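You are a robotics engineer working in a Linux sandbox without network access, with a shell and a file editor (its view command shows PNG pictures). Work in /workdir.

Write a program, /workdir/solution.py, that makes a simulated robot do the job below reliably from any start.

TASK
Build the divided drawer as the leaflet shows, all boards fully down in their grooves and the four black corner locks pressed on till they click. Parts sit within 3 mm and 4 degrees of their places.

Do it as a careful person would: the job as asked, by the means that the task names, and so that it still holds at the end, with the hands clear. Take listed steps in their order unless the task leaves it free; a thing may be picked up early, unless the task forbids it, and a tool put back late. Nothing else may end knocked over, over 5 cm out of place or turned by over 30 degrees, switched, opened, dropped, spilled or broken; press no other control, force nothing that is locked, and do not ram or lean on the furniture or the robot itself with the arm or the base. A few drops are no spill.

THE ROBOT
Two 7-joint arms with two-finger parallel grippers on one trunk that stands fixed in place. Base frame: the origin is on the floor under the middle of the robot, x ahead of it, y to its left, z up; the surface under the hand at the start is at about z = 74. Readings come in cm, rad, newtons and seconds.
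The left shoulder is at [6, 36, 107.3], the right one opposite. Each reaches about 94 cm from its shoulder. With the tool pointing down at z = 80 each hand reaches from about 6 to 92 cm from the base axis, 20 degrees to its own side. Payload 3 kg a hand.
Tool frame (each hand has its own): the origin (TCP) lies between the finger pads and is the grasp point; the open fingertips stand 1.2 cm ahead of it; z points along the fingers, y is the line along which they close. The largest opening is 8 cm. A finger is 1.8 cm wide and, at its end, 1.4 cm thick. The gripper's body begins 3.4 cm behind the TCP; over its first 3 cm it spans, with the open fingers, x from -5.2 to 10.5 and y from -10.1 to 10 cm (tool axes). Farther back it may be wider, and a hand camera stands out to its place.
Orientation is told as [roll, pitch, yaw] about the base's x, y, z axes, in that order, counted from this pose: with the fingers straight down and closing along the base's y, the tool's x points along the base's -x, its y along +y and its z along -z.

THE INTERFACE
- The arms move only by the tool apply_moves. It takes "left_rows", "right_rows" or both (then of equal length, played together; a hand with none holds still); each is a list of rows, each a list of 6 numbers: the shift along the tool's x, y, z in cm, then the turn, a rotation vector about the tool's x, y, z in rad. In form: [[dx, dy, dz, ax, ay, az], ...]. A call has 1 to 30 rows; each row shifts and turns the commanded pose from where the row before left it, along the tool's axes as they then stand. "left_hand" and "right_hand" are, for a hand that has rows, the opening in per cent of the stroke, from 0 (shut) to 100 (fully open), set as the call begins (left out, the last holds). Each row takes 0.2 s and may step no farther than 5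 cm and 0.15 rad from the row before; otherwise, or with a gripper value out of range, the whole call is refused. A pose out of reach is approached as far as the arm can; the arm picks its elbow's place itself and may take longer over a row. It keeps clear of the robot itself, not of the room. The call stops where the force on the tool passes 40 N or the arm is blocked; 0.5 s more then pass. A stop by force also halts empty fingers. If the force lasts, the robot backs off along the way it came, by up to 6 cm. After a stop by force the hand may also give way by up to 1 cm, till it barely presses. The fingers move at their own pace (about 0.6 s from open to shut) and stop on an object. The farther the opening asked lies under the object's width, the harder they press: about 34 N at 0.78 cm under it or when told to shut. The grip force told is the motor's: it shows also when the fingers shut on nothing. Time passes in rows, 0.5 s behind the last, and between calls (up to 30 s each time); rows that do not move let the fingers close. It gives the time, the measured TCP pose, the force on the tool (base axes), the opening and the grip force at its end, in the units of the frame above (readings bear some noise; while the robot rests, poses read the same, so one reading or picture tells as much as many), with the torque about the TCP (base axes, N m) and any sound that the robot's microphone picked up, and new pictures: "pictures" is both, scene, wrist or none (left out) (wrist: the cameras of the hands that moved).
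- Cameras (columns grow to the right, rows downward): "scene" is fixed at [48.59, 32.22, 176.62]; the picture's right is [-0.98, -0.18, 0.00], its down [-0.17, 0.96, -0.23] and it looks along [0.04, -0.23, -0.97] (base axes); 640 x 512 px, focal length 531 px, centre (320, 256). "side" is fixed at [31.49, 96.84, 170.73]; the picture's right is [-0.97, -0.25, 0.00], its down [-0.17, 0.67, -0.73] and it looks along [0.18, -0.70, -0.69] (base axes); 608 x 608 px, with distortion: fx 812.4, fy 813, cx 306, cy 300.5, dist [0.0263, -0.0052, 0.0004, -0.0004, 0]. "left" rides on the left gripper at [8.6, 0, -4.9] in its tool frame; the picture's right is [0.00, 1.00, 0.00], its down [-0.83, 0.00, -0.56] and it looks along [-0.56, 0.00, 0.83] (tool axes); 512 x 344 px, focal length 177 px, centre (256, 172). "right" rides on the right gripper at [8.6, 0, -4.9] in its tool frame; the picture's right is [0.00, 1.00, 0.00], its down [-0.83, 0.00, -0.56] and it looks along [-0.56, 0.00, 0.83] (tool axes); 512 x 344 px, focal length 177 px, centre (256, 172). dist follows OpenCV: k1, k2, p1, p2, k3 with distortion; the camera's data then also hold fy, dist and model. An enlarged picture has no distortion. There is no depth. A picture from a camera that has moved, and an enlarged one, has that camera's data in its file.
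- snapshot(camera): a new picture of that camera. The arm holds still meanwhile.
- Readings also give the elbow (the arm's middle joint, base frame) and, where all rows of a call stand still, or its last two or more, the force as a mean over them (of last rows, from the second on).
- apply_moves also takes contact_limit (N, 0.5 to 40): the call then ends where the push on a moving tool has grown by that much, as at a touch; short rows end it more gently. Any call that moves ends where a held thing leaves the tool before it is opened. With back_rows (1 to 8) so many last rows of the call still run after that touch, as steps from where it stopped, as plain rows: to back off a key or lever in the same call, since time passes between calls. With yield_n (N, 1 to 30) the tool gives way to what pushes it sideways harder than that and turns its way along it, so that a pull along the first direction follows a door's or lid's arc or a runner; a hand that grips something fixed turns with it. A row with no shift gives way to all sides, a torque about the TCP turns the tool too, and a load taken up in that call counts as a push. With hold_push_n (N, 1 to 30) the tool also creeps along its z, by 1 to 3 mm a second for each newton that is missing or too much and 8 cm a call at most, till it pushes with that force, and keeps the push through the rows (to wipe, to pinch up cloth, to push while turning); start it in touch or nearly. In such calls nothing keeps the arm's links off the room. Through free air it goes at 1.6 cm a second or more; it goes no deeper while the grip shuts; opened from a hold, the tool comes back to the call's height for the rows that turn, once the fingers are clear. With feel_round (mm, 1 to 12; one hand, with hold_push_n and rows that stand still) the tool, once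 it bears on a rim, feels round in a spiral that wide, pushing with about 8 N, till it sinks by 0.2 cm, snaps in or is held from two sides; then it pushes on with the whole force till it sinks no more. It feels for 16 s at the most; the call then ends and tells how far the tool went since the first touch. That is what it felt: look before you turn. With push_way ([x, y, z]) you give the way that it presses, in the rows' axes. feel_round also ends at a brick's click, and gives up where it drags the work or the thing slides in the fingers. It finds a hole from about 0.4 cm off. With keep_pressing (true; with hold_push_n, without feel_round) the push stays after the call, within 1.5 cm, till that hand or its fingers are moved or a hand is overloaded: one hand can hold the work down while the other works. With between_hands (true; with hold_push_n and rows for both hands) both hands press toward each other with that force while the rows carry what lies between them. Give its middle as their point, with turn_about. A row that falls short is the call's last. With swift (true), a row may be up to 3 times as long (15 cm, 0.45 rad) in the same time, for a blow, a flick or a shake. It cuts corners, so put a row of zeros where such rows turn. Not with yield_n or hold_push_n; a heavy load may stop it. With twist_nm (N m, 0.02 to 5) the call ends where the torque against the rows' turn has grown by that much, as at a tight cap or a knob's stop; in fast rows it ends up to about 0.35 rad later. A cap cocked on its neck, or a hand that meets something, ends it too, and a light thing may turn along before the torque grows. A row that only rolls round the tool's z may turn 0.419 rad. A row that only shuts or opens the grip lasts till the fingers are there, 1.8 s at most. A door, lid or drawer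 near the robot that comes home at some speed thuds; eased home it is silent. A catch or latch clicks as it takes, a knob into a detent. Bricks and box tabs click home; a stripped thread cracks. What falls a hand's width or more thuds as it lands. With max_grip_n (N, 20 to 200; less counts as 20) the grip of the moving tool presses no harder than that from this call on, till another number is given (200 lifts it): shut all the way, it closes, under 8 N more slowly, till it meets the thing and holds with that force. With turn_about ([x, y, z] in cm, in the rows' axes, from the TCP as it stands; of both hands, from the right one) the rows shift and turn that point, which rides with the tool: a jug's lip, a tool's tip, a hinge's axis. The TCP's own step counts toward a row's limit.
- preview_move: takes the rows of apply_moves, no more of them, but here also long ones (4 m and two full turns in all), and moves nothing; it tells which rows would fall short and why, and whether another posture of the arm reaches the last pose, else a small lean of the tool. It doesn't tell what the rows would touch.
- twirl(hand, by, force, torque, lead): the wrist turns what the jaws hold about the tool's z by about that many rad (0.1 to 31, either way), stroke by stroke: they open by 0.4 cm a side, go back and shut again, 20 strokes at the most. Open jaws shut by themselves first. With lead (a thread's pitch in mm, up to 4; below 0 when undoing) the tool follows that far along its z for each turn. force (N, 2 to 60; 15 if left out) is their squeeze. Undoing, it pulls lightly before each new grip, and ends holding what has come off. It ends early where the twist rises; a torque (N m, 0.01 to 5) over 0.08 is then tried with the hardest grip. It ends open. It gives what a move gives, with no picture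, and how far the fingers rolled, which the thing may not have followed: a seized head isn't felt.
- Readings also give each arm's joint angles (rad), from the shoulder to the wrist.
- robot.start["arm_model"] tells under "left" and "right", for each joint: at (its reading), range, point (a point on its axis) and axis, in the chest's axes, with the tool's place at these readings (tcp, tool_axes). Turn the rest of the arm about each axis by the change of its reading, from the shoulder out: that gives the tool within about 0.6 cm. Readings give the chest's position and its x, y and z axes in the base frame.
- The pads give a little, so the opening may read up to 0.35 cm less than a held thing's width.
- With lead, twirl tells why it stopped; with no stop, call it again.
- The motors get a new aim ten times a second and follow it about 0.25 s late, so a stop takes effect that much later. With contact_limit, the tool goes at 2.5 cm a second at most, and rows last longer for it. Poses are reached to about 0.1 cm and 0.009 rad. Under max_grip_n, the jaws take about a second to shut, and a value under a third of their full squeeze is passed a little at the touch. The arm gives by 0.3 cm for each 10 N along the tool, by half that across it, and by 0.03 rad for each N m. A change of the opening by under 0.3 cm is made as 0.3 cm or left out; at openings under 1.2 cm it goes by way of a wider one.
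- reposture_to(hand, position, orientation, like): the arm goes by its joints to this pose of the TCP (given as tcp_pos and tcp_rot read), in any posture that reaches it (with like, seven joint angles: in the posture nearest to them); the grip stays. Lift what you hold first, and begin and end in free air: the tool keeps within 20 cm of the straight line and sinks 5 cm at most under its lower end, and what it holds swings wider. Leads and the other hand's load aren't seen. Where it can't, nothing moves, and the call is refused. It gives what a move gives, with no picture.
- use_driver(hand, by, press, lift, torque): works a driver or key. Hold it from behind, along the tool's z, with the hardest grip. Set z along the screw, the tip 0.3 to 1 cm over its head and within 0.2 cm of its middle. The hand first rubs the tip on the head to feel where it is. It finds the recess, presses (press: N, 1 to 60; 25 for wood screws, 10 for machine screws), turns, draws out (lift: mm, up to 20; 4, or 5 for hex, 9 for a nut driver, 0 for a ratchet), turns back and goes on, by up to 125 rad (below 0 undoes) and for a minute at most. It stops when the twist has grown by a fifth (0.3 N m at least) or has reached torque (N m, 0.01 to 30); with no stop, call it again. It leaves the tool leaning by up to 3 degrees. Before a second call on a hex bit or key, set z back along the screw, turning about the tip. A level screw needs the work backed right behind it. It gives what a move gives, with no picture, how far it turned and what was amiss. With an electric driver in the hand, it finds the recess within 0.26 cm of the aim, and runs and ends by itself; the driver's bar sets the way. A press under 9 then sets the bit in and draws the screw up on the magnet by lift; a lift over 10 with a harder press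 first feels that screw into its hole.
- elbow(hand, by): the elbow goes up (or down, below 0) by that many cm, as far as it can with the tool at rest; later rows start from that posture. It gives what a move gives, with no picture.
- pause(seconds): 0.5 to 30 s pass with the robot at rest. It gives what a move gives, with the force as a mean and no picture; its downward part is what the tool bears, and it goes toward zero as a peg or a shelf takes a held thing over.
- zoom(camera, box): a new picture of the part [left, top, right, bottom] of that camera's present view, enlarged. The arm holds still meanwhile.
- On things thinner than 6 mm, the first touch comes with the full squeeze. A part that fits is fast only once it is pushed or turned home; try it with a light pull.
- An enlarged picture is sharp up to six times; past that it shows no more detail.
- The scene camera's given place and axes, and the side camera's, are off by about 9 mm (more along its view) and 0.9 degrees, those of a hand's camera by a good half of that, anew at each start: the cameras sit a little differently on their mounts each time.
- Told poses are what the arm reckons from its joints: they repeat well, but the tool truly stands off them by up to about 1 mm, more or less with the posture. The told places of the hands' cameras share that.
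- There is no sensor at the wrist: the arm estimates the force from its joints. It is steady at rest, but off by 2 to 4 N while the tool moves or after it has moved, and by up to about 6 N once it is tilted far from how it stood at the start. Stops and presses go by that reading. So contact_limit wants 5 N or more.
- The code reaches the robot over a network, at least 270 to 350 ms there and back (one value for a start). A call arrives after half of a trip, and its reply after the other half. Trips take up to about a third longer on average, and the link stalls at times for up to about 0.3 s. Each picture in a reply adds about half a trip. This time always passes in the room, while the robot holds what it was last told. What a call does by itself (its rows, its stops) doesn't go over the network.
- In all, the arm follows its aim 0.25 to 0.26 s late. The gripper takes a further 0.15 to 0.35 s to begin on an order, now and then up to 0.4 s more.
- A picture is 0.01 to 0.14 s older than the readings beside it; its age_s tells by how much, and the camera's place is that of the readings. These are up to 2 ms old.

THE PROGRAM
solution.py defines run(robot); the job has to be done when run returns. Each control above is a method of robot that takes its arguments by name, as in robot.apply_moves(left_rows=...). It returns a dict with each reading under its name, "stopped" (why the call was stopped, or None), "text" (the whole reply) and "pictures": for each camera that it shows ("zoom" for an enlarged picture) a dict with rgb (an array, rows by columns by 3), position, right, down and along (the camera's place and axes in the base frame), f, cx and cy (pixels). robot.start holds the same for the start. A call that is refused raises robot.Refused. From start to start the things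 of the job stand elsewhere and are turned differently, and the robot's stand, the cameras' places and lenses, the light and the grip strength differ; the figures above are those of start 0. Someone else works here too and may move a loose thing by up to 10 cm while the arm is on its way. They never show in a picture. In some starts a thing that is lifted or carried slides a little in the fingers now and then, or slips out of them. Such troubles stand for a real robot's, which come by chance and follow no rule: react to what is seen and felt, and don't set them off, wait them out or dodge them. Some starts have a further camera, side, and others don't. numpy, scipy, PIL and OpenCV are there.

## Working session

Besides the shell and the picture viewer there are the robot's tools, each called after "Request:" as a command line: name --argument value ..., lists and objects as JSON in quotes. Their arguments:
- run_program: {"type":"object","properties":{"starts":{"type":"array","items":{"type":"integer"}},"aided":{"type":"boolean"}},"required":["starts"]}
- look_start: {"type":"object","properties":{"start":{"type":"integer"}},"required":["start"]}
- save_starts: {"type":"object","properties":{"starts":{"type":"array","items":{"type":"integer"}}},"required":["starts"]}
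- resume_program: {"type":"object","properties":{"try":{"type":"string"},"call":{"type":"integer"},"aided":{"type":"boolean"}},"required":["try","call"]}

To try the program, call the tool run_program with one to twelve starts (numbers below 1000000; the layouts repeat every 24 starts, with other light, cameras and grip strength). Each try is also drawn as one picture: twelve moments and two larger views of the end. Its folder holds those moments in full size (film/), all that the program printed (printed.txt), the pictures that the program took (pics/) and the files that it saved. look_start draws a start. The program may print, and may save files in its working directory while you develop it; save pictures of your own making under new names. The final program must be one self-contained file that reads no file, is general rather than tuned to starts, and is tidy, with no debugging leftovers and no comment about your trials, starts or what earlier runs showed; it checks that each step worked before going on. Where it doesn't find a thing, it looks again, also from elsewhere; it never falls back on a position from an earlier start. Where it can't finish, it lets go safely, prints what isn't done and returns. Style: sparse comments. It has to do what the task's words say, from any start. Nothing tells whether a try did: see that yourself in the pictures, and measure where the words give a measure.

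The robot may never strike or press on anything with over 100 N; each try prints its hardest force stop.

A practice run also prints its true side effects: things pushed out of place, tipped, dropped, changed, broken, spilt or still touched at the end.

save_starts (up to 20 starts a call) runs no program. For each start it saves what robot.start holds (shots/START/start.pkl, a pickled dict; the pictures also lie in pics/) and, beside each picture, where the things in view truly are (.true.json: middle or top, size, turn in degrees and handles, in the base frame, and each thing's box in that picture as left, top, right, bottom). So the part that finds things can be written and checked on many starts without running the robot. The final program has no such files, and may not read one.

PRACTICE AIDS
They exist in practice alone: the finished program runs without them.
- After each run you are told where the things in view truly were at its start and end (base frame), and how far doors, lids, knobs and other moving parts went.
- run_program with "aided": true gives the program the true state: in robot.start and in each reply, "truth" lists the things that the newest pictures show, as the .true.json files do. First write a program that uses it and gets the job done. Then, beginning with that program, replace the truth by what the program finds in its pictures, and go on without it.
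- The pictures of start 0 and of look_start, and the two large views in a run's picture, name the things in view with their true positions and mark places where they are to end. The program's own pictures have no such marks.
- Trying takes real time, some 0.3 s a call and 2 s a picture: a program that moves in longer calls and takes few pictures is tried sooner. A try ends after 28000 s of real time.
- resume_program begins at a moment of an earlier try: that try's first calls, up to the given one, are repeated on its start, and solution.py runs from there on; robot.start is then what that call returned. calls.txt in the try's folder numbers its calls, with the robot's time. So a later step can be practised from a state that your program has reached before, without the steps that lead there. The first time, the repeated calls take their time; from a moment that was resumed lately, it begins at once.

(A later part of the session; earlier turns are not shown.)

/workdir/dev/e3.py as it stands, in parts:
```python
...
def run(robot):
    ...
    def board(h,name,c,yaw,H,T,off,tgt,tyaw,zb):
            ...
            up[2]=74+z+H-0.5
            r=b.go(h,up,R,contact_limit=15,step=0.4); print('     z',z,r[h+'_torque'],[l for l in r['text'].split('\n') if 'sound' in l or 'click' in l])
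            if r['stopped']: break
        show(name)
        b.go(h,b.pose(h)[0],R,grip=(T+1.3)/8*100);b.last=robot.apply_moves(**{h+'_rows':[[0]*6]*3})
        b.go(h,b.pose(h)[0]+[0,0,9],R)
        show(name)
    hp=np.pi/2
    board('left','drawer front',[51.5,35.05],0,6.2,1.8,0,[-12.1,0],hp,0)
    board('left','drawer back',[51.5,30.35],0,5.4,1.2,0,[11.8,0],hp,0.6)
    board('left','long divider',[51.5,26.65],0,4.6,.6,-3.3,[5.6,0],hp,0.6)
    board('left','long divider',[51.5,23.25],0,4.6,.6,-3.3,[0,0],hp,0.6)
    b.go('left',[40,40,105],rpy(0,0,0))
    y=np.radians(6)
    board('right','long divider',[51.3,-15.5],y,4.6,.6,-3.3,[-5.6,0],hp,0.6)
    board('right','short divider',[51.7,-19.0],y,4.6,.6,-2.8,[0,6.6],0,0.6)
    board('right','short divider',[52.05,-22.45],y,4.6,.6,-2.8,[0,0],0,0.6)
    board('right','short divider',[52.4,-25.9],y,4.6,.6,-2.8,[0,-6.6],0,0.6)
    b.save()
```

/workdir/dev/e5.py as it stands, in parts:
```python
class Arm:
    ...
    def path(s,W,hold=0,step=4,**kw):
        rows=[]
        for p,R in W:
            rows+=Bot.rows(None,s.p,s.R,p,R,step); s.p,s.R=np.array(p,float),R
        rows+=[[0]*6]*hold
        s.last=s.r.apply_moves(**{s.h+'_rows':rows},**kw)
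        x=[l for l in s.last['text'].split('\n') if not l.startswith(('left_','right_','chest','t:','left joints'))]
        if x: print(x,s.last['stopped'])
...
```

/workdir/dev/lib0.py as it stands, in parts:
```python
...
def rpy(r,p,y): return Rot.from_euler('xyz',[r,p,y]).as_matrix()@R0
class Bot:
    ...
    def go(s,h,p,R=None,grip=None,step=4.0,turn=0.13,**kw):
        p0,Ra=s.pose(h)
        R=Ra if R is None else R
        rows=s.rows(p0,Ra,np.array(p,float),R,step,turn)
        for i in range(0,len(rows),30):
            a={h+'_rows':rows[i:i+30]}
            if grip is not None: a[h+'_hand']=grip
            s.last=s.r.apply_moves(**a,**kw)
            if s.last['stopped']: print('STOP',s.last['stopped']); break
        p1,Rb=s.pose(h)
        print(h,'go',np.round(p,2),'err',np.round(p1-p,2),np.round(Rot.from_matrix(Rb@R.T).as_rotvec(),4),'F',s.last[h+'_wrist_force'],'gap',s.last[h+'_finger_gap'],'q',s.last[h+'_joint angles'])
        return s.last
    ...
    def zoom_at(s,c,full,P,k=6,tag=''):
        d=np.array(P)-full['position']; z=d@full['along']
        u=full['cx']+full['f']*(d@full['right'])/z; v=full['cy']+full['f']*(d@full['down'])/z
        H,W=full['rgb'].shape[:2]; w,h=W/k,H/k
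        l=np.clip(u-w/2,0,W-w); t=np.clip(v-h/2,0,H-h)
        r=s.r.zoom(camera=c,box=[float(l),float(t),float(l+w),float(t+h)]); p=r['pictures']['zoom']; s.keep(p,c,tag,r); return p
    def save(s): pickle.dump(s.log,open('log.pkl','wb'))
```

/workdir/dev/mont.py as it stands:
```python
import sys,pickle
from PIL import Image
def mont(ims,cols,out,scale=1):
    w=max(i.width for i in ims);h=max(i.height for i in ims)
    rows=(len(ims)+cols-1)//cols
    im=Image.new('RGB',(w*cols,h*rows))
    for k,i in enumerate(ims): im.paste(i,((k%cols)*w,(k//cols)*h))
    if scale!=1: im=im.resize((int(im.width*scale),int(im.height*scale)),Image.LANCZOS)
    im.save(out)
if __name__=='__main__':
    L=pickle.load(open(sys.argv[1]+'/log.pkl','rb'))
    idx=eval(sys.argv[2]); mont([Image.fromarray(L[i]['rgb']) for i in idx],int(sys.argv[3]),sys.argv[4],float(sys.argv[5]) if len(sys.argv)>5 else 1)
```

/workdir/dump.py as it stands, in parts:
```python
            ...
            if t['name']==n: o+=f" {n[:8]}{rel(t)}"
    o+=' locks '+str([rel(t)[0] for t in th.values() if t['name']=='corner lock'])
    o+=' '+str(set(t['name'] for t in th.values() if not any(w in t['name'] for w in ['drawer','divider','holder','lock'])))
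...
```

View /workdir/pics/a.png

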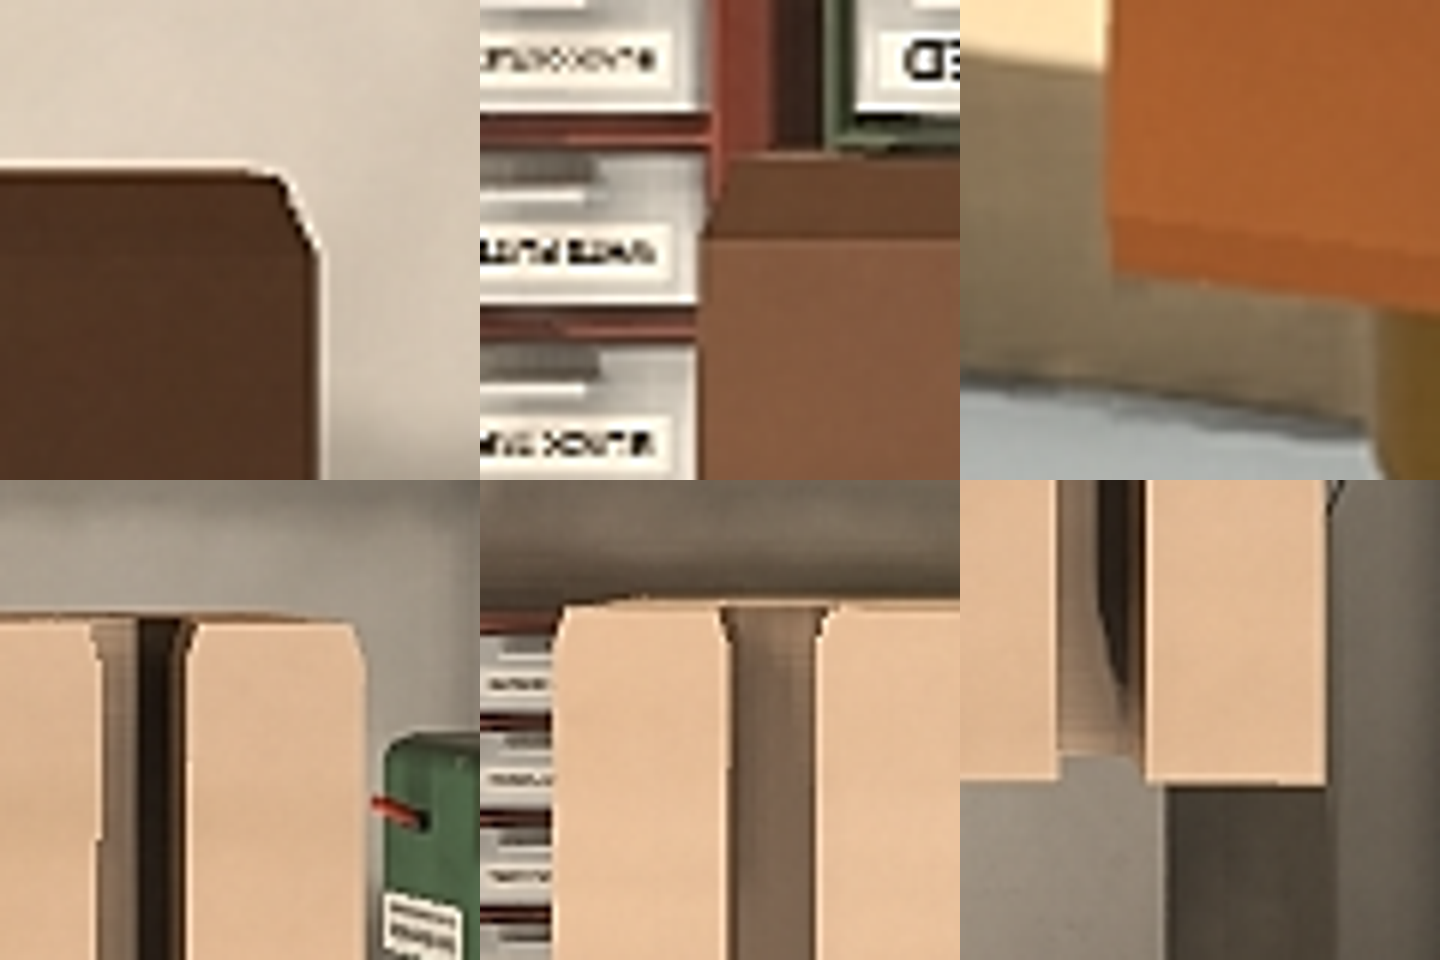

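```bash
cd /workdir; cat > dev/layouts.py <<'E'
import json,glob,numpy as np
def layout(s):
    th={}
    for f in glob.glob(f'/workdir/shots/{s}/pics/*.true.json'):
        for t in json.load(open(f))['things']: th[(t['name'],tuple(t['centre']))]=t
    T=list(th.values())
    if s%24==12: T.append(dict(name='drawer base',centre=[73.25,3.6,77.4],yaw=-90.))
    if s%24==19: T.append(dict(name='drawer base',centre=[48.25,-1.4,77.4],yaw=-90.))
    b=[t for t in T if t['name']=='drawer base'][0]
    a=np.radians(b['yaw']+90); O=np.array(b['centre'][:2])-0.75*np.array([np.cos(a),np.sin(a)])
    return O,a,T
E
cat > dev/reach.py <<'E'
import sys; sys.path.insert(0,'dev')
from layouts import *
from lib0 import rpy
S={'L':np.array([6,36,107.3]),'R':np.array([6,-36,107.3])}
def marg(h,p,R):
    z=R[:,2]; d=np.array(p)-20.7*z-S[h]; a=d@z; r=np.sqrt(d@d-a*a)
    return 71.9-np.hypot(a,r-8.8)
def best(h,c,yaw,tc,tyaw,offs,z0,z1,sym,tilts):
    out=[]
    for flip in(0,np.pi):
      for tf in([0,np.pi] if sym else [0]):
        for t in tilts:
          for o in offs:
            m=[]
            for cc,y,zs in((c,yaw+flip,(z0,z0+8)),(tc,tyaw+flip+tf,(z1,z1+7))):
                for z in zs:
                    u=np.array([np.cos(y),np.sin(y)]); m.append(marg(h,[*(cc+o*u),z],rpy(0,np.radians(t),y)))
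            out.append((round(min(m),1),h,int(np.degrees(flip)),int(np.degrees(tf)),t,o))
    return max(out)
for s in range(24):
    O,a,T=layout(s); Rz=np.array([[np.cos(a),-np.sin(a)],[np.sin(a),np.cos(a)]])
    o=f'{s} {O.round(0)} '
    def rep(n,t,tc,tyaw,offs,sym,dy=0):
        c=np.array(t['centre'][:2]); y=np.radians(t['yaw'])+dy
        b0=max(best(h,c,y,O+Rz@tc,tyaw,offs[:2],79,79,sym,[0]) for h in 'LR')
        if b0[0]>1.5: return ''
        b=max(best(h,c,y,O+Rz@tc,tyaw,offs,79,79,sym,range(-15,30,5)) for h in 'LR')
        return f' {n}:{b0[0]}->{[float(v) if not isinstance(v,str) else v for v in b]}'
    g=lambda n:[t for t in T if t['name']==n]
    o+=rep('front',g('drawer front')[0],[-12.1,0],a+np.pi/2,[0,3.3,-3.3],False,np.pi)
    o+=rep('back',g('drawer back')[0],[11.8,0],a+np.pi/2,[3.3,-3.3,5,-5],False,np.pi)
    for t,x in zip(sorted(g('long divider'),key=lambda t:-t['centre'][1]),(5.6,0,-5.6)): o+=rep('long',t,[x,0],a+np.pi/2,[3.3,-3.3],True)
    for t,x in zip(sorted(g('short divider'),key=lambda t:-t['centre'][1]),(6.6,0,-6.6)): o+=rep('short',t,[0,x],a,[2.8,-2.8],True)
    def lk(h,p,z):
        d=p-S[h][:2]; y=np.arctan2(d[1],d[0])+np.pi
        return [round(float(marg(h,[*p,z],rpy(0,np.radians(t),y))),1) for t in(0,20,35)]
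    for t in g('corner lock'):
        m=max(lk(h,np.array(t['centre'][:2]),75.3) for h in 'LR')
        if m[0]<1: o+=f' lock{m}'
    for x,y in((11.8,14.1),(11.8,-14.1)):
        m=max(lk(h,O+Rz@[x,y],81.5) for h in 'LR')
        if m[0]<1: o+=f' stud{m}'
    print(o)
E
python3 dev/reach.py
```

```text
0 [53.  4.] 
1 [63.  4.]  lock[-2.9, 2.7, 5.1]
2 [53.  4.] 
3 [ 48. -31.] 
4 [ 47. -41.] 
5 [52. -6.] 
6 [ 48. -31.] 
7 [48. -1.] 
8 [59.  8.]  lock[-8.6, -2.9, -0.4] lock[-8.6, -2.9, -0.4]
9 [ 47. -31.] 
10 [57. -1.] 
11 [59. 15.]  lock[-2.9, 2.7, 5.1] lock[-3.2, 2.4, 4.9]
12 [72.  4.]  back:-3.2->[-0.9, 'L', 0.0, 0.0, 20.0, 5.0] lock[-2.1, 3.5, 5.9] stud[0.1, 6.2, 9.0] stud[-1.8, 4.3, 7.1]
13 [53.  4.] 
14 [47. -1.] 
15 [63.  4.] 
16 [47. -1.] 
17 [63.  4.]  lock[-6.4, -0.7, 1.7] stud[-1.7, 4.4, 7.3]
18 [ 53. -36.] 
19 [48. -1.] 
20 [68. -1.]  back:-0.6->[2.8, 'L', 0.0, 0.0, 25.0, 5.0] lock[-0.2, 5.4, 7.7]
21 [67. -1.]  back:-0.5->[2.8, 'L', 0.0, 0.0, 25.0, 5.0]
22 [72. -6.]  back:-2.8->[0.1, 'R', 180.0, 0.0, 25.0, 5.0] long:-0.3->[5.1, 'R', 180.0, 0.0, 25.0, 3.3] lock[-6.3, -0.6, 1.9] stud[-2.7, 3.4, 6.3] stud[0.7, 6.8, 9.6]
23 [67. -1.]  back:-0.5->[2.0, 'L', 180.0, 0.0, -15.0, -5.0] lock[-2.6, 3.1, 5.5]
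```

Request:
save_starts --starts '[32,36,46,60,1000,1001,1002,1003,1004,1005,1006,1007]'

```text
shots/32: start.pkl, pics/000_scene.true.json, pics/000_right.true.json, pics/000_left.true.json, pics/000_side.true.json
shots/36: start.pkl, pics/000_scene.true.json, pics/000_right.true.json, pics/000_left.true.json, pics/000_side.true.json
shots/46: start.pkl, pics/000_scene.true.json, pics/000_right.true.json, pics/000_left.true.json, pics/000_side.true.json
shots/60: start.pkl, pics/000_scene.true.json, pics/000_right.true.json, pics/000_left.true.json, pics/000_side.true.json
shots/1000: start.pkl, pics/000_scene.true.json, pics/000_right.true.json, pics/000_left.true.json, pics/000_side.true.json
shots/1001: start.pkl, pics/000_scene.true.json, pics/000_right.true.json, pics/000_left.true.json, pics/000_side.true.json
shots/1002: start.pkl, pics/000_scene.true.json, pics/000_right.true.json, pics/000_left.true.json, pics/000_side.true.json
shots/1003: start.pkl, pics/000_scene.true.json, pics/000_right.true.json, pics/000_left.true.json, pics/000_side.true.json
shots/1004: start.pkl, pics/000_scene.true.json, pics/000_right.true.json, pics/000_left.true.json, pics/000_side.true.json
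shots/1005: start.pkl, pics/000_scene.true.json, pics/000_right.true.json, pics/000_left.true.json, pics/000_side.true.json
shots/1006: start.pkl, pics/000_scene.true.json, pics/000_right.true.json, pics/000_left.true.json, pics/000_side.true.json
shots/1007: start.pkl, pics/000_scene.true.json, pics/000_right.true.json, pics/000_left.true.json, pics/000_side.true.json
```

```bash
cd /workdir; python3 - <<'E'
import sys; sys.path.insert(0,'dev')
from layouts import *
from mont import mont
from PIL import Image
import pickle
for s in (8,32,12,36,60,22,46,16,1000):
    O,a,T=layout(s); st=pickle.load(open(f'shots/{s}/start.pkl','rb'))
    print(s,O.round(1),[(t['name'][:6],t['centre'][:2]) for t in T if 'lock' in t['name'] or 'holder' in t['name']],st['pictures']['scene']['position'],list(st['pictures']),st['left_tcp_pos'])
mont([Image.open(f'shots/{s}/pics/000_scene.png') for s in (8,12,22,17,18,10)],3,'pics/a.png',0.85)
E
```

```text
8 [59.4  7.9] [('corner', [65.4, -25.8]), ('corner', [88.8, -4.8]), ('corner', [56.4, -14.9]), ('corner', [91.2, -12.0]), ('narrow', [74.6, -12.8]), ('wide b', [40.5, 25.0])] [ 61.13 -20.65 174.42] ['scene', 'right', 'left', 'side'] [50.55, 29.6, 105.6]
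32 [59.4  7.9] [('corner', [65.4, -25.8]), ('corner', [88.8, -4.8]), ('corner', [56.4, -14.9]), ('corner', [91.2, -12.0]), ('narrow', [74.6, -12.8]), ('wide b', [40.5, 25.0])] [ 61.1  -19.   174.92] ['scene', 'right', 'left', 'side'] [57.1, 29.38, 106.86]
12 [72.5  3.6] [('corner', [56.7, -4.2]), ('corner', [54.2, -24.6]), ('corner', [55.1, -10.5]), ('corner', [87.6, -28.9]), ('narrow', [69.9, -23.8]), ('wide b', [73.0, 29.0])] [ 41.4   40.54 211.67] ['scene', 'right', 'left', 'side'] [63.85, 24.82, 108.19]
36 [72.6  3.6] [('corner', [56.7, -4.2]), ('corner', [54.2, -24.6]), ('corner', [55.1, -10.5]), ('corner', [87.6, -28.9]), ('narrow', [69.9, -23.8]), ('wide b', [73.0, 29.0])] [ 50.48  12.12 182.45] ['scene', 'right', 'left', 'side'] [50.91, 28.14, 108.59]
60 [72.6  3.6] [('corner', [56.7, -4.2]), ('corner', [54.2, -24.6]), ('corner', [55.1, -10.5]), ('corner', [87.6, -28.9]), ('narrow', [69.9, -23.8]), ('wide b', [73.0, 29.0])] [ 23.65  18.65 211.36] ['scene', 'right', 'left', 'side'] [49.8, 18.51, 106.7]
22 [72.4 -6.4] [('corner', [56.9, -36.4]), ('corner', [54.3, -15.4]), ('corner', [75.8, -41.9]), ('corner', [92.1, -39.5]), ('wide b', [71.4, 17.9]), ('narrow', [75.2, -30.7])] [ 89.48 -51.75 209.19] ['scene', 'right', 'left', 'side'] [65.22, 19.44, 101.89]
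46 [72.4 -6.4] [('corner', [56.9, -36.4]), ('corner', [54.3, -15.4]), ('corner', [75.8, -41.9]), ('corner', [92.1, -39.5]), ('wide b', [71.4, 17.9]), ('narrow', [75.2, -30.7])] [ 45.57   7.9  182.42] ['scene', 'right', 'left', 'side'] [63.28, 25.54, 100.45]
16 [47.4 -1.4] [('corner', [30.4, -7.2]), ('corner', [31.1, -18.3]), ('corner', [63.7, -33.2]), ('corner', [55.3, -20.2]), ('wide b', [46.5, 24.2]), ('narrow', [42.3, -30.1])] [ 23.1    0.61 180.3 ] ['scene', 'right', 'left', 'side'] [57.08, 22.92, 101.12]Traceback (most recent call last):
  File "<stdin>", line 7, in <module>
  File "/workdir/dev/layouts.py", line 9, in layout
    b=[t for t in T if t['name']=='drawer base'][0]
      ~~~~~~~~~~~~~~~~~~~~~~~~~~~~~~~~~~~~~~~~~~^^^
IndexError: list index out of range
```

View /workdir/pics/a.png

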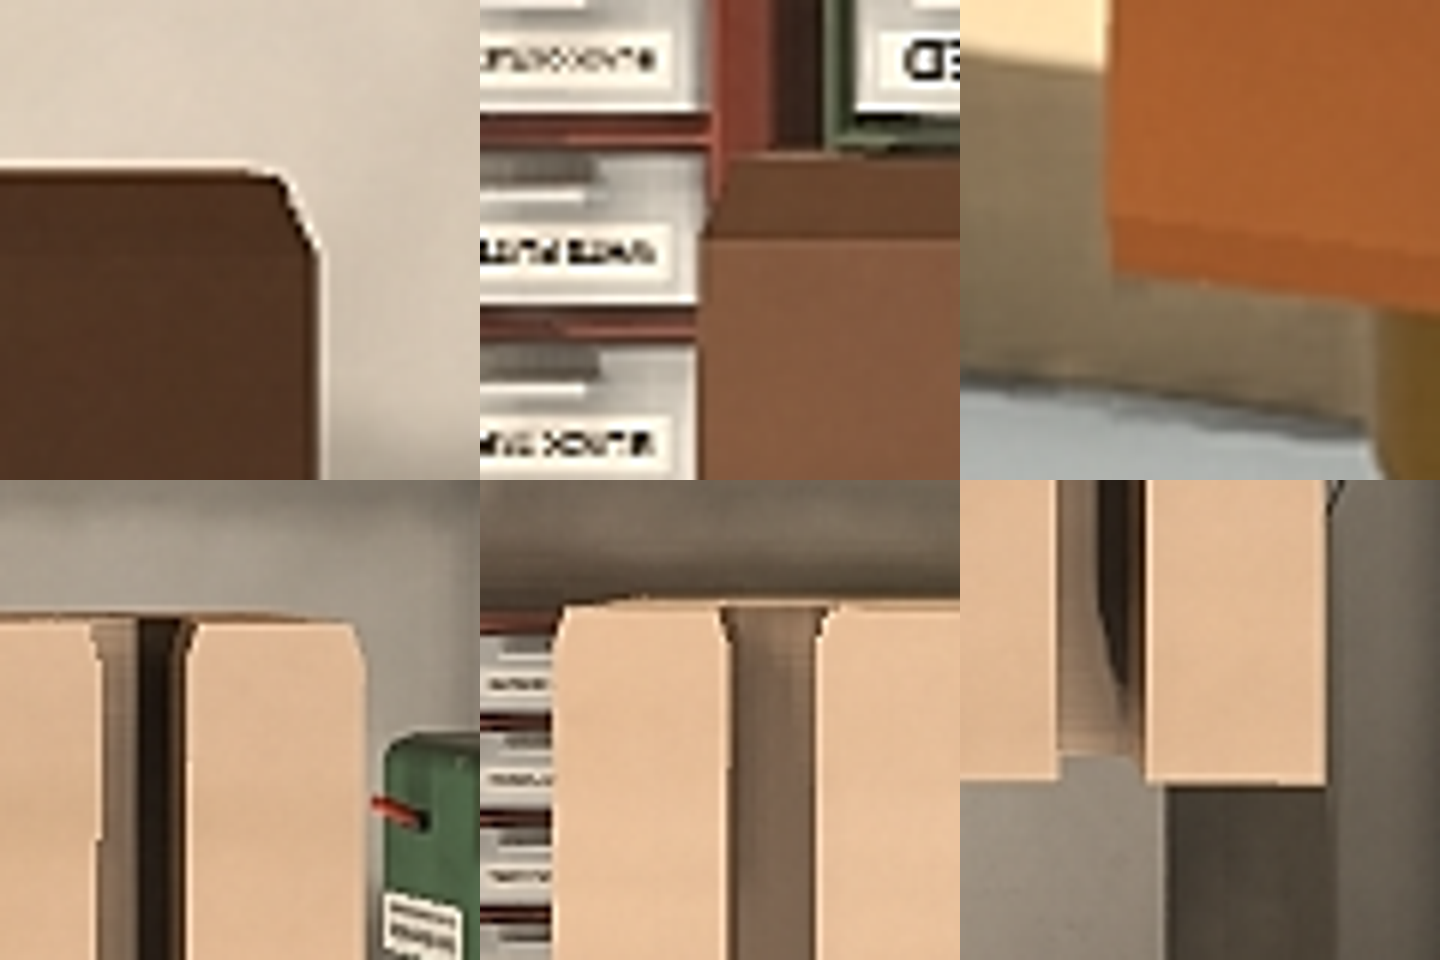

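```bash
cd /workdir; sed -i "s/def layout(s):/def layout(s):\n    s%=24/" dev/layouts.py; python3 - <<'E'
import sys; sys.path.insert(0,'dev')
from mont import mont
from PIL import Image
mont([Image.open(f'shots/{s}/pics/000_scene.png') for s in (8,12,22,17,18,10)],3,'pics/a.png',0.85)
E
```

```text
(no output)
```

View /workdir/pics/a.png

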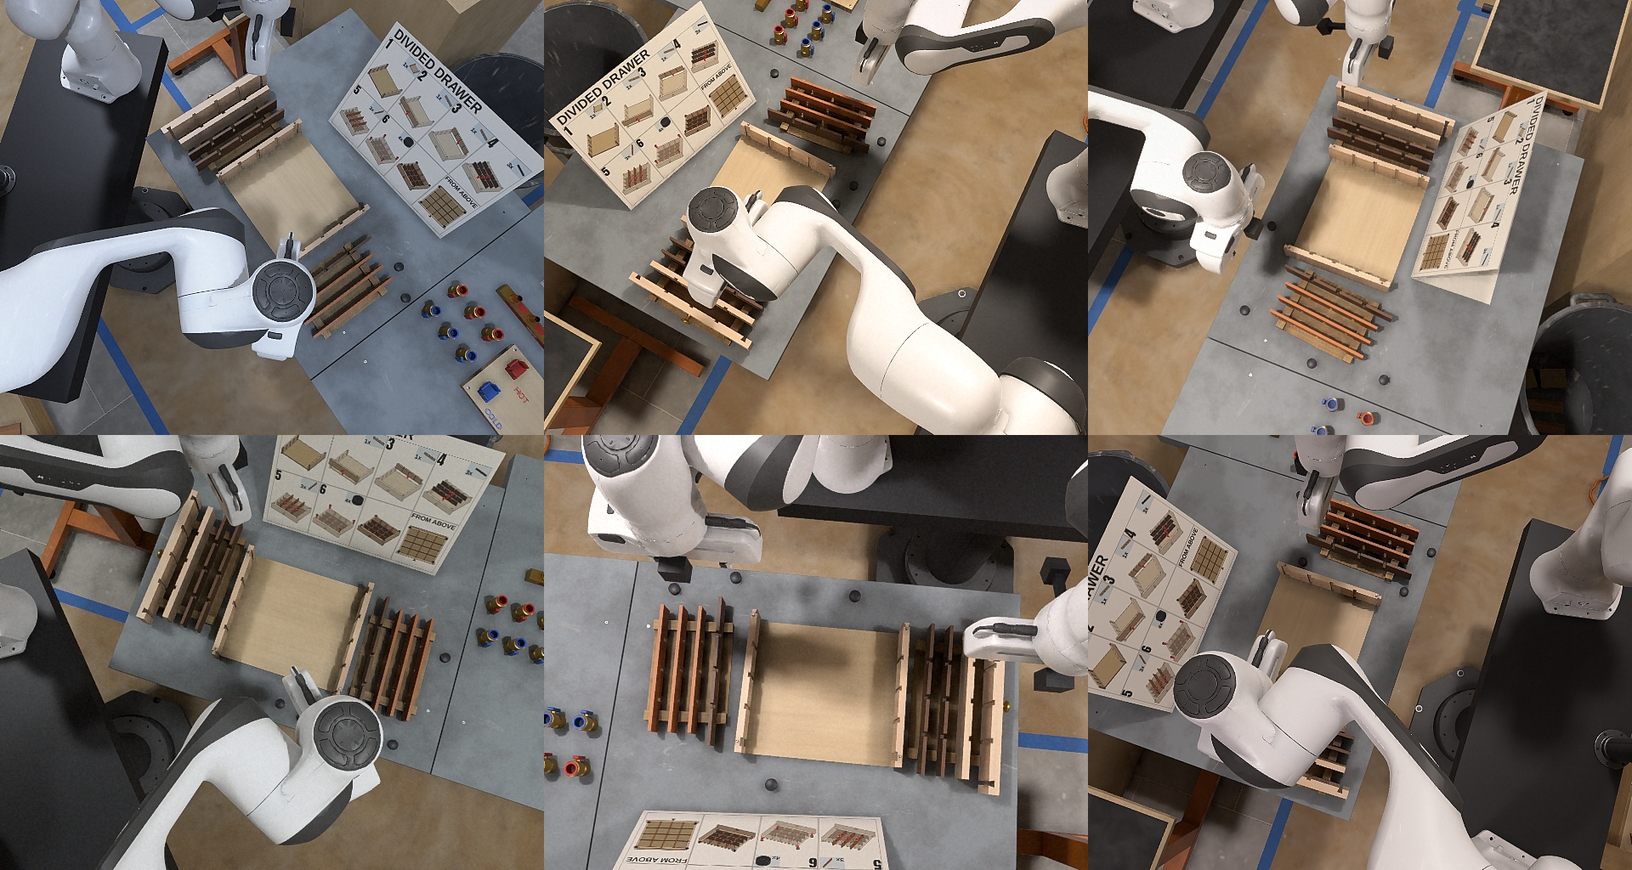

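```bash
cd /workdir; python3 - <<'E'
import sys,pickle,glob; sys.path.insert(0,'dev')
from lib0 import *
np.set_printoptions(precision=4,suppress=True,linewidth=170)
def m(p,r,h):
    R=rpy(*r[h+'_tcp_rot']); C=np.array([p['right'],p['down'],p['along']]).T
    return np.r_[R.T@(p['position']-r[h+'_tcp_pos']),Rot.from_matrix(Rot.from_euler('y',0.5977).as_matrix()@R.T@C@Rot.from_euler('z',-np.pi/2).as_matrix()).as_rotvec()]
for h in('left','right'):
    v=np.array([m(s['pictures'][h],s,h) for s in (pickle.load(open(f,'rb')) for f in glob.glob('shots/*/start.pkl'))])
    print(h,v.mean(0),v.std(0))
for run in('004_start0','006_start0','007_start0'):
  for l in pickle.load(open(f'runs/{run}/log.pkl','rb')):
    if l['cam'] in('left','right') and l['f']<200: print(l['cam'],l['read'][l['cam']+'_tcp_pos'],m(l,l['read'],l['cam']))
E
```

```text
left [ 8.606   0.0008 -4.9214 -0.      0.0006  0.0002] [0.0701 0.0459 0.0314 0.0009 0.001  0.0011]
right [ 8.6013  0.0002 -4.8914 -0.0001  0.0009  0.0003] [0.0502 0.0194 0.0494 0.0009 0.0011 0.0012]
right [45.65, -8.2, 88.12] [ 8.6029 -0.0988 -4.9106 -0.      0.0006 -0.    ]
right [45.67, 15.36, 88.11] [ 8.6008 -0.04   -4.9151 -0.0029  0.0001  0.0003]
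right [68.13, -6.89, 88.01] [ 8.6119  0.0398 -4.9055  0.0003 -0.     -0.    ]
right [68.01, -6.58, 88.03] [ 8.5841 -0.0402 -4.9005  0.0002  0.001  -0.0004]
left [40.4, 3.54, 86.08] [ 8.5297  0.0558 -4.933   0.0014 -0.0005  0.0008]
left [64.27, 3.66, 85.26] [ 8.6     0.0218 -4.95    0.0006  0.0004  0.0007]
left [58.14, 0.24, 84.45] [ 8.5356  0.0215 -4.9327  0.0015 -0.0001 -0.0001]
left [52.5, 0.3, 84.56] [ 8.5397  0.0275 -4.893  -0.0003  0.0002  0.0007]
right [46.84, 0.28, 84.49] [ 8.63   -0.0424 -4.9027  0.0003  0.0008 -0.0008]
right [49.7, 10.21, 84.38] [ 8.5847 -0.0203 -4.9201 -0.0001 -0.0011 -0.0003]
right [49.73, 3.63, 84.48] [ 8.5758  0.0003 -4.8629 -0.0004  0.0008 -0.0003]
right [49.76, -3.01, 84.45] [ 8.6255 -0.0008 -4.8759  0.0013 -0.0022  0.0005]
right [35.82, -21.54, 85.04] [ 8.56    0.02   -4.89    0.0003  0.0002 -0.0002]
right [35.92, -21.48, 75.43] [ 8.58   -0.06   -4.87    0.0005 -0.     -0.0003]
right [35.83, -21.54, 85.94] [ 8.5998 -0.0272 -4.8928 -0.0006 -0.0013 -0.0016]
left [45.16, 12.0, 103.07] [ 8.6183  0.0022 -5.0046 -0.0014 -0.0003 -0.0009]
right [41.73, -10.25, 83.19] [ 8.6194 -0.023  -4.8457  0.0006 -0.0007 -0.0018]
right [41.71, -10.17, 81.55] [ 8.5702 -0.0353 -4.9073 -0.0009  0.0009  0.0002]
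```

```bash
mkdir -p /workdir/src; cd /workdir; cat > src/a_geom.py <<'E'
"""Builds the divided drawer: front, back, long dividers, short dividers, corner locks.

Lengths are in cm. Poses are 4x4 matrices in the robot's base frame. The drawer's own frame lies on
the table under the middle of its inside, with x from the front to the back.
"""
import itertools

import cv2
import numpy as np
from scipy import ndimage
from scipy.spatial.transform import Rotation

UP = np.array([0.0, 0.0, 1.0])


class Trouble(Exception):
    """A step could not be done."""


# ---------------------------------------------------------------- poses

def pose(rot=None, pos=(0, 0, 0)):
    T = np.eye(4)
    if rot is not None:
        T[:3, :3] = rot
    T[:3, 3] = pos
    return T


def turn(vector):
    return cv2.Rodrigues(np.array(vector, float))[0]


def planar(x, y, z=0.0, yaw=0.0):
    return pose(turn([0, 0, yaw]), (x, y, z))


def twist(v):
    return pose(turn(v[3:]), v[:3])


def untwist(T):
    return np.r_[T[:3, 3], Rotation.from_matrix(T[:3, :3]).as_rotvec()]


def inv(T):
    return pose(T[:3, :3].T, -T[:3, :3].T @ T[:3, 3])


def apply(T, points):
    return np.asarray(points, float) @ T[:3, :3].T + T[:3, 3]


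def shifted(T, by):
    return pose(T[:3, :3], T[:3, 3] + by)


def raised(T, height):
    return shifted(T, UP * height)


def heading(T):
    return np.arctan2(T[1, 0], T[0, 0])


def levelled(T, z):
    return planar(T[0, 3], T[1, 3], z, heading(T))


def wrap(angle):
    return (angle + np.pi) % (2 * np.pi) - np.pi


def tool_pose(pos, yaw=0.0, tilt=0.0):
    """Fingers down, turned by yaw; a positive tilt raises the camera."""
    return pose(turn([0, 0, yaw]) @ turn([0, tilt, 0]) @ np.diag([-1.0, 1.0, -1.0]), pos)


E
cat > src/b_shapes.py <<'E'
# ---------------------------------------------------------------- shapes of the parts

class Shape:
    """Sharp edges, for finding a thing in pictures, and boxes that fill it."""

    def __init__(self, edges=(), boxes=()):
        self.edges = np.array(edges, float).reshape(-1, 2, 3)
        self.boxes = np.sort(np.array(boxes, float).reshape(-1, 2, 3), axis=1)
        self._samples = None

    def __add__(self, other):
        return Shape(np.r_[self.edges, other.edges], np.r_[self.boxes, other.boxes])

    def at(self, T):
        return Shape(apply(T, self.edges), apply(T, self.boxes))

    def samples(self):
        """Points along the edges, their directions and their edges' numbers."""
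        if self._samples is None:
            span = self.edges[:, 1] - self.edges[:, 0]
            length = np.linalg.norm(span, axis=1)
            count = np.maximum(1, (length / 0.1).astype(int))
            ids = np.repeat(np.arange(len(count)), count)
            along = np.concatenate([(np.arange(n) + 0.5) / n for n in count])
            inner = (np.minimum(along, 1 - along) * length[ids] > 0.1) | (abs(along - 0.5) < 0.26)
            ids, along = ids[inner], along[inner]
            self._samples = self.edges[ids, 0] + span[ids] * along[:, None], span[ids] / length[ids, None], ids
        return self._samples


def outline(corners, z):
    return [[(*a, z), (*b, z)] for a, b in zip(corners, corners[1:] + corners[:1])]


def uprights(corners, z0, z1):
    return [[(*c, z0), (*c, z1)] for c in corners]


def block(x0, x1, y0, y1, z0, z1):
    corners = [(x0, y0), (x1, y0), (x1, y1), (x0, y1)]
    return Shape(outline(corners, z1) + uprights(corners, z0, z1), [[(x0, y0, z0), (x1, y1, z1)]])


def grooved(x0, x1, plain, face, z0, z1, grooves):
    """An upright board along x, with grooves (middle, width, mouth, foot, depth) in its face at y = face."""
    inward = np.sign(plain - face)
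    top, lips, boxes, start = [(x0, plain), (x0, face)], [], [], x0
    for middle, width, mouth, foot, depth in sorted(grooves):
        y = face + inward * depth
        top += [(middle - mouth / 2, face), (middle - foot / 2, y), (middle + foot / 2, y), (middle + mouth / 2, face)]
        lips += [(middle - width / 2, face), (middle + width / 2, face)]
        boxes += [[(start, plain, z0), (middle - width / 2, face, z1)],
                  [(middle - width, plain, z0), (middle + width, y, z1)]]
        start = middle + width / 2
    top += [(x1, face), (x1, plain)]
    boxes.append([(start, plain, z0), (x1, face, z1)])
    ends = [(x0, plain), (x0, face), (x1, face), (x1, plain)]
    return Shape(outline(top, z1) + uprights(lips, z0 + 0.3, z1 - 0.4) + uprights(ends, z0 + 0.3, z1), boxes)


FLOOR, RIM = 0.8, 6.2
CROSSINGS, LANES = (-5.6, 0.0, 5.6), (-6.6, 0.0, 6.6)
STUDS = ((11.8, 14.05), (11.8, -14.05), (-10.8, 13.8), (-10.8, -13.8))
LOCK_RADIUS, LOCK_HEIGHT = 1.1, 1.3


def narrow_grooves(places):
    return [(x, 0.7, 0.94, 0.94, 0.4) for x in places]


def base_shape():
    shape = Shape([[(x, -13.2, FLOOR), (x, 13.2, FLOOR)] for x in (-11.2, 13.6)],
                  [[(-11.2, -13.2, 0), (13.6, 13.2, FLOOR)]])
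    for s in (-1, 1):
        shape += grooved(-11.2, 13.6, s * 14.4, s * 13.2, 0, RIM, narrow_grooves(CROSSINGS) + [(11.8, 1.3, 1.54, 1.54, 0.4)])
        stops = (-11.2, -5.95, -5.25, -0.35, 0.35, 5.25, 5.95, 11.15, 12.45, 13.6)
        shape += Shape([[(a, s * 13.2, FLOOR), (b, s * 13.2, FLOOR)] for a, b in zip(stops[::2], stops[1::2])])
        y = s * 13.8
        tail = [(-11.2, y - 0.25), (-12.1, y - 0.55), (-12.1, y + 0.55), (-11.2, y + 0.25)]
        shape += Shape(uprights(tail[1:3], 0.3, RIM - 0.4), [[(-12.1, y - 0.3, 0), (-11.2, y + 0.3, RIM - 0.3)]])
    return shape


def long_divider_shape():
    shape = Shape(boxes=[[(-13.5, -0.3, 0), (13.5, 0.3, 2.3)]])
    stops = [-13.5] + [x + d for x in LANES for d in (-0.35, 0.35)] + [13.5]
    for a, b in zip(stops[::2], stops[1::2]):
        left, right = a + 0.12 * (a > -13), b - 0.12 * (b < 13)
        shape += Shape(outline([(left, -0.3), (right, -0.3), (right, 0.3), (left, 0.3)], 4.6)
                       + uprights([(a, -0.3), (b, -0.3), (b, 0.3), (a, 0.3)], 2.3, 4.3),
                       [[(a, -0.3, 0), (b, 0.3, 4.6)]])
    return shape


class Kind:
    """A sort of board. Its frame lies at the middle of its foot, with x along it."""

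    def __init__(self, name, length, thickness, height, shape):
        self.name, self.length, self.thickness, self.height, self.shape = name, length, thickness, height, shape


BASE = base_shape()
FRONT = Kind("front", 31.2, 1.8, 6.2, grooved(
    -15.6, 15.6, 0.9, -0.9, 0, 6.2, narrow_grooves(LANES) + [(x, 0.6, 0.6, 1.25, 0.95) for x in (-13.8, 13.8)])
    + Shape(boxes=[[(-0.9, 0.9, 2.2), (0.9, 2.8, 4.0)]]))
BACK = Kind("back", 27.0, 1.2, 5.4, grooved(-13.5, 13.5, -0.6, 0.6, 0, 5.4, narrow_grooves(LANES)))
LONG = Kind("long divider", 27.0, 0.6, 4.6, long_divider_shape())
SHORT = Kind("short divider", 23.0, 0.6, 4.6, block(-11.5, 11.5, -0.3, 0.3, 0, 4.6))

SHELF = 0.5
WIDE_SLOTS = ((FRONT, 5.85), (BACK, 1.15), (LONG, -2.55), (LONG, -5.95))
NARROW_SLOTS = ((LONG, 5.25), (SHORT, 1.75), (SHORT, -1.75), (SHORT, -5.25))


def holder_shape(slots, half_x, half_y):
    shape = block(-half_x, half_x, -half_y, half_y, 0, SHELF)
    stops = [-half_y] + sorted(y + s * (kind.thickness / 2 + 0.05) for kind, y in slots for s in (-1, 1)) + [half_y]
    for s in (-1, 1):
        for a, b in zip(stops[::2], stops[1::2]):
            shape += block(s * (half_x - 1.8), s * half_x, a, b, SHELF, 1.9)
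    return shape


E
cat > src/c_vision.py <<'E'
# ---------------------------------------------------------------- fitting shapes to pictures

class Lens:
    """How a camera truly sits against its told place."""

    def __init__(self, shift, angle):
        self.T = np.eye(4)
        self.home = np.eye(4)
        self.sigma = np.repeat([shift, angle], 3)


class Body:
    """A shape at a pose; sigma tells how far each of its six freedoms may lie from where it began."""

    def __init__(self, shape, T, sigma=None):
        self.shape, self.T, self.home = shape, T.copy(), T.copy()
        self.sigma = None if sigma is None else np.array(sigma, float)


class View:
    def __init__(self, picture, lens, blockers=()):
        self.rgb = np.asarray(picture["rgb"])
        self.f, self.cx, self.cy = picture["f"], picture["cx"] - 0.5, picture["cy"] - 0.5
        if picture.get("dist") is not None:
            K = np.array([[self.f, 0, self.cx], [0, picture.get("fy", self.f), self.cy], [0, 0, 1]])
            plain = np.array([[self.f, 0, self.cx], [0, self.f, self.cy], [0, 0, 1]])
            self.rgb = cv2.undistort(self.rgb, K, np.array(picture["dist"], float), None, plain)
        self.height, self.width = self.rgb.shape[:2]
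        self.tone = cv2.GaussianBlur(np.log(self.rgb.astype(np.float32) + 40), (0, 0), 0.7)
        axes = np.array([picture["right"], picture["down"], picture["along"]]).T
        self.told = pose(Rotation.from_matrix(axes).as_matrix(), picture["position"])
        self.lens, self.blockers = lens, list(blockers)

    @property
    def T(self):
        return self.told @ self.lens.T

    def project(self, points):
        q = apply(inv(self.T), points)
        depth = np.maximum(q[..., 2:], 1e-3)
        return q[..., :2] / depth * self.f + (self.cx, self.cy), q

    def shows(self, points, border=3):
        uv, q = self.project(points)
        return ((q[..., 2] > 1) & (uv[..., 0] > border) & (uv[..., 0] < self.width - 1 - border)
                & (uv[..., 1] > border) & (uv[..., 1] < self.height - 1 - border))

    def onto(self, uv, z):
        """Where the rays through these pixels meet the level z."""
        uv = np.asarray(uv, float)
        rays = np.concatenate([(uv - (self.cx, self.cy)) / self.f, np.ones(uv.shape[:-1] + (1,))], -1) @ self.T[:3, :3].T
        return self.T[:3, 3] + rays * ((z - self.T[2, 3]) / rays[..., 2:])

    def sample(self, uv, image=None):
        uv = np.asarray(uv, np.float32)
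        flat = uv.reshape(-1, 2)
        grid = np.pad(flat, ((0, -len(flat) % 1024), (0, 0))).reshape(-1, 1024, 2)
        out = cv2.remap(self.tone if image is None else image, grid, None, cv2.INTER_LINEAR, borderMode=cv2.BORDER_REPLICATE)
        return out.reshape(grid.shape[0] * 1024, -1)[:len(flat)].reshape(uv.shape[:-1] + (-1,))


def hidden(points, eye, bodies):
    covered = np.zeros(len(points), bool)
    for body in bodies:
        if not len(body.shape.boxes) or not len(points):
            continue
        back = inv(body.T)
        p = apply(back, points).astype(np.float32)
        ray = apply(back, eye).astype(np.float32) - p
        ray[abs(ray) < 1e-6] = 1e-6
        boxes = (body.shape.boxes + [[0.02], [-0.02]]).astype(np.float32)
        enter, leave = np.float32(0), np.float32(1)
        for k in range(3):
            a, b = ((boxes[None, :, side, k] - p[:, k, None]) / ray[:, k, None] for side in (0, 1))
            enter, leave = np.maximum(enter, np.minimum(a, b)), np.minimum(leave, np.maximum(a, b))
        covered |= (enter < leave).any(1)
    return covered


class Marks:
    """The points on a body's edges that a view shows."""

    def __init__(self, view, body, others=(), spacing=5.0):
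        self.view, self.body = view, body
        points, along, ids = body.shape.samples()
        world = apply(body.T, points)
        keep = np.flatnonzero(view.shows(world))
        if len(keep):
            uv = view.project(world[keep])[0]
            step = np.r_[0, np.minimum(np.linalg.norm(np.diff(uv, axis=0), axis=1), spacing)]
            cell = np.cumsum(step) // spacing + ids[keep] * 1e6
            first = np.flatnonzero(np.r_[True, np.diff(cell) != 0])
            keep = keep[(first + np.r_[first[1:], len(keep)] - 1) // 2]
            ahead = view.project(apply(body.T, points[keep] + along[keep] * 0.1))[0] - view.project(world[keep])[0]
            length = np.linalg.norm(np.diff(body.shape.edges, axis=1)[ids[keep], 0], axis=1)
            keep = keep[np.linalg.norm(ahead, axis=1) * length * 10 > 3.5]
            keep = keep[~hidden(world[keep], view.T[:3, 3], [body, *others, *view.blockers])]
        self.points, self.along, self.ids = points[keep], along[keep], ids[keep]

    def __len__(self):
        return len(self.points)

    def place(self, T=None):
        """Pixels, normals in the picture and camera coordinates."""
        T = self.body.T if T is None else T
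        uv, q = self.view.project(apply(T, self.points))
        d = self.view.project(apply(T, self.points + self.along * 0.02))[0] - uv
        d /= np.linalg.norm(d, axis=1, keepdims=True) + 1e-9
        return uv, np.c_[-d[:, 1], d[:, 0]], q

    def profiles(self, reach):
        """Edge strength across each mark, in steps of half a pixel out to reach pixels."""
        uv, normal, _ = self.place()
        offsets = np.arange(-2 * reach - 2, 2 * reach + 3) / 2
        tangent = np.c_[normal[:, 1], -normal[:, 0]]
        line = uv[:, None] + normal[:, None] * offsets[:, None]
        strip = sum(self.view.sample(line + k * tangent[:, None]) for k in (-1.4, 0, 1.4)) / 3
        slope = (strip[:, 3:-1] - strip[:, 1:-3]) + (strip[:, 4:] - strip[:, :-4]) / 2
        grey = slope.mean(2, keepdims=True)
        return np.sqrt(grey[..., 0] ** 2 + 3 * ((slope - grey) ** 2).sum(2)) / 2

    def match(self, reach):
        """Finds the likeliest edge near each mark."""
        uv, self.normal, _ = self.place()
        span = int(np.ceil(reach)) + 1
        strength = self.profiles(span)
        offsets = np.arange(-2 * span + 1, 2 * span) / 2
        before, here, after = strength[:, :-2], strength[:, 1:-1], strength[:, 2:]
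        peak = (here >= before) & (here > after) & (here > 0.012) & (abs(offsets) <= reach)
        merit = peak * here / (here + 0.05) * np.exp(-0.5 * (offsets / (0.6 * reach)) ** 2)
        rows, best = np.arange(len(uv)), merit.argmax(1)
        a, b, c = before[rows, best], here[rows, best], after[rows, best]
        offset = offsets[best] + 0.25 * (a - c) / np.minimum(a - 2 * b + c, -1e-9)
        found = merit[rows, best] > 0
        self.weight = found * b / (b + 0.03)
        self.found = uv + self.normal * np.where(found, offset, 0)[:, None]

    def residuals(self):
        uv, _, q = self.place()
        pull = self.view.f / q[:, 2:] * np.c_[self.normal, -(self.normal * q[:, :2]).sum(1) / q[:, 2]]
        own = pull @ (self.view.T[:3, :3].T @ self.body.T[:3, :3])
        return (((uv - self.found) * self.normal).sum(1),
                np.c_[own, np.cross(self.points, own)], -np.c_[pull, np.cross(q, pull)])

    def support(self, within=1.0):
        """How well each mark lies on an edge, from 0 to 1."""
        self.match(3.0)
        return self.weight * np.exp(-0.5 * (self.residuals()[0] / within) ** 2)


def mark(views, bodies, others=()):
    marks = [Marks(v, b, [o for o in [*bodies, *others] if o is not b]) for v in views for b in bodies]
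    return [m for m in marks if len(m)]


def fit(views, bodies, others=(), lenses=(), reach=(0.3, 0.2, 0.12, 0.06)):
    """Draws bodies (and lenses) onto the edges that lie within each reach in turn. Returns the share of marks on an edge."""
    free = [b for b in bodies if b.sigma is not None] + list(lenses)
    slot = {id(thing): slice(6 * i, 6 * i + 6) for i, thing in enumerate(free)}
    marks = []
    for stage, width in enumerate(reach):
        if stage % 2 == 0:
            marks = mark(views, bodies, others)
        if not marks:
            return 0.0
        for m in marks:
            m.reach = float(np.clip(width * m.view.f / np.median(m.place()[2][:, 2]), 1.5, 40))
            m.match(m.reach)
        for _ in range(3):
            H, g = np.zeros((6 * len(free),) * 2), np.zeros(6 * len(free))
            for thing in free:
                s = slot[id(thing)]
                H[s, s] += np.diag(thing.sigma ** -2.0)
                g[s] += untwist(inv(thing.home) @ thing.T) / thing.sigma ** 2
            for m in marks:
                r, by_body, by_lens = m.residuals()
                J = np.zeros((len(r), len(g)))
                for thing, part in ((m.body, by_body), (m.view.lens, by_lens)):
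                    if id(thing) in slot:
                        J[:, slot[id(thing)]] = part
                crowd = np.bincount(m.ids)[m.ids]
                w = m.weight / (1 + (r / (0.35 * m.reach)) ** 2) ** 2 / (0.3 + 0.05 * crowd)
                H += J.T @ (J * w[:, None])
                g += J.T @ (w * r)
            step = -np.linalg.solve(H, g)
            for thing in free:
                thing.T = thing.T @ twist(step[slot[id(thing)]])
    spread = np.sqrt(np.diag(np.linalg.inv(H)))
    for thing in free:
        thing.spread = spread[slot[id(thing)]]
    return agreement(marks)


def agreement(marks):
    if not marks:
        return 0.0
    return float(np.concatenate([m.support(max(0.8, m.view.f / 600)) for m in marks]).mean())


def sweep(views, body, steps, others=()):
    """Moves a body by the best of all combinations of steps, given as {freedom: values}."""
    moves = np.zeros((int(np.prod([len(v) for v in steps.values()])), 6), np.float32)
    moves[:, list(steps)] = list(itertools.product(*steps.values()))
    total = np.zeros(len(moves))
    for m in mark(views, [body], others):
        m.normal, m.found = m.place()[1], m.place()[0]
        J = m.residuals()[1].astype(np.float32)
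        reach = int(min((abs(J) @ abs(moves).max(0)).max(), 120)) + 2
        strength = m.profiles(reach)
        peaks = (strength >= ndimage.maximum_filter1d(strength, 5, axis=1)) * strength / (strength + 0.05)
        grain = max(np.ptp(v) / max(len(v) - 1, 1) * np.median(abs(J[:, k]).max()) for k, v in steps.items())
        radius = max(2, int(grain))
        field = ndimage.grey_dilation(peaks, structure=-(np.arange(-radius, radius + 1)[None] / (radius + 1.0)) ** 2)
        weight = 1 / np.sqrt(np.bincount(m.ids)[m.ids])
        for start in range(0, len(moves), 2000):
            at = np.clip(np.rint(2 * (moves[start:start + 2000] @ J.T + reach)).astype(int), 0, field.shape[1] - 1)
            total[start:start + 2000] += field[np.arange(len(m)), at] @ weight
    body.T = body.T @ twist(moves[total.argmax()])


E
cat > dev/e6.py <<'E'
def run(robot):
    b=Bot(robot)
    T=[t for t in robot.start['truth'] if t['name']=='drawer base']
    for h,s in(('left',1),('right',-1)):
        p=b.pose(h)[0]; b.go(h,[p[0]-8,p[1],112]); b.go(h,[38,s*45,112],rpy(0,0,s*.4)); b.go(h,[12,s*69,112],rpy(0,0,s*1.2))
    r=robot.snapshot(camera='scene'); b.keep(r['pictures']['scene'],'scene','park',r)
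    t=[t for t in r['truth']+T if t['name']=='drawer base'][0]
    a=np.radians(t['yaw']+90); Rz=Rot.from_euler('z',a).as_matrix(); O=np.array([*t['centre'][:2],74])-Rz@[.75,0,0]
    for h,s in(('left',1),('right',-1)):
        if np.hypot(O[0]-6,O[1]-s*36)>80: continue
        b.go(h,[38,s*45,112],rpy(0,0,s*.4))
        for loc,yaw,tilt in(([-4,0,28],0,0),([-4,s*8,20],-s*1.57,.0),([-6,0,24],-s*2.9,.3),([-10,s*6,15],0,.35),([-4,s*22,20],0,.3)):
            R=rpy(0,tilt,a+yaw); p=O+Rz@loc
            b.go(h,p,R); b.last=robot.apply_moves(**{h+'_rows':[[0]*6]*2},pictures='wrist'); b.keep(b.last['pictures'][h],h,'cal',b.last)
            if loc[2]==15:
                f=b.log[-1]
                for P in([-11,s*13.8,6],[11,s*13.8,6],[0,s*13.8,6]): b.zoom_at(h,f,O+Rz@P,5,'det')
            if loc[1]*s==22:
                f=b.log[-1]
                for P in([-11,s*30,6],[-11,s*22,6],[-5,s*25,6]): b.zoom_at(h,f,O+Rz@P,3,'det')
        b.go(h,[38,s*45,112],rpy(0,0,s*.4)); b.go(h,[12,s*69,112],rpy(0,0,s*1.2))
    b.save()
E
cat dev/lib0.py dev/e6.py | sed "s/^        print(h,'go'/        if np.abs(p1-p).max()>.3: print(h,'go'/" > solution.py
```

```text
(no output)
```

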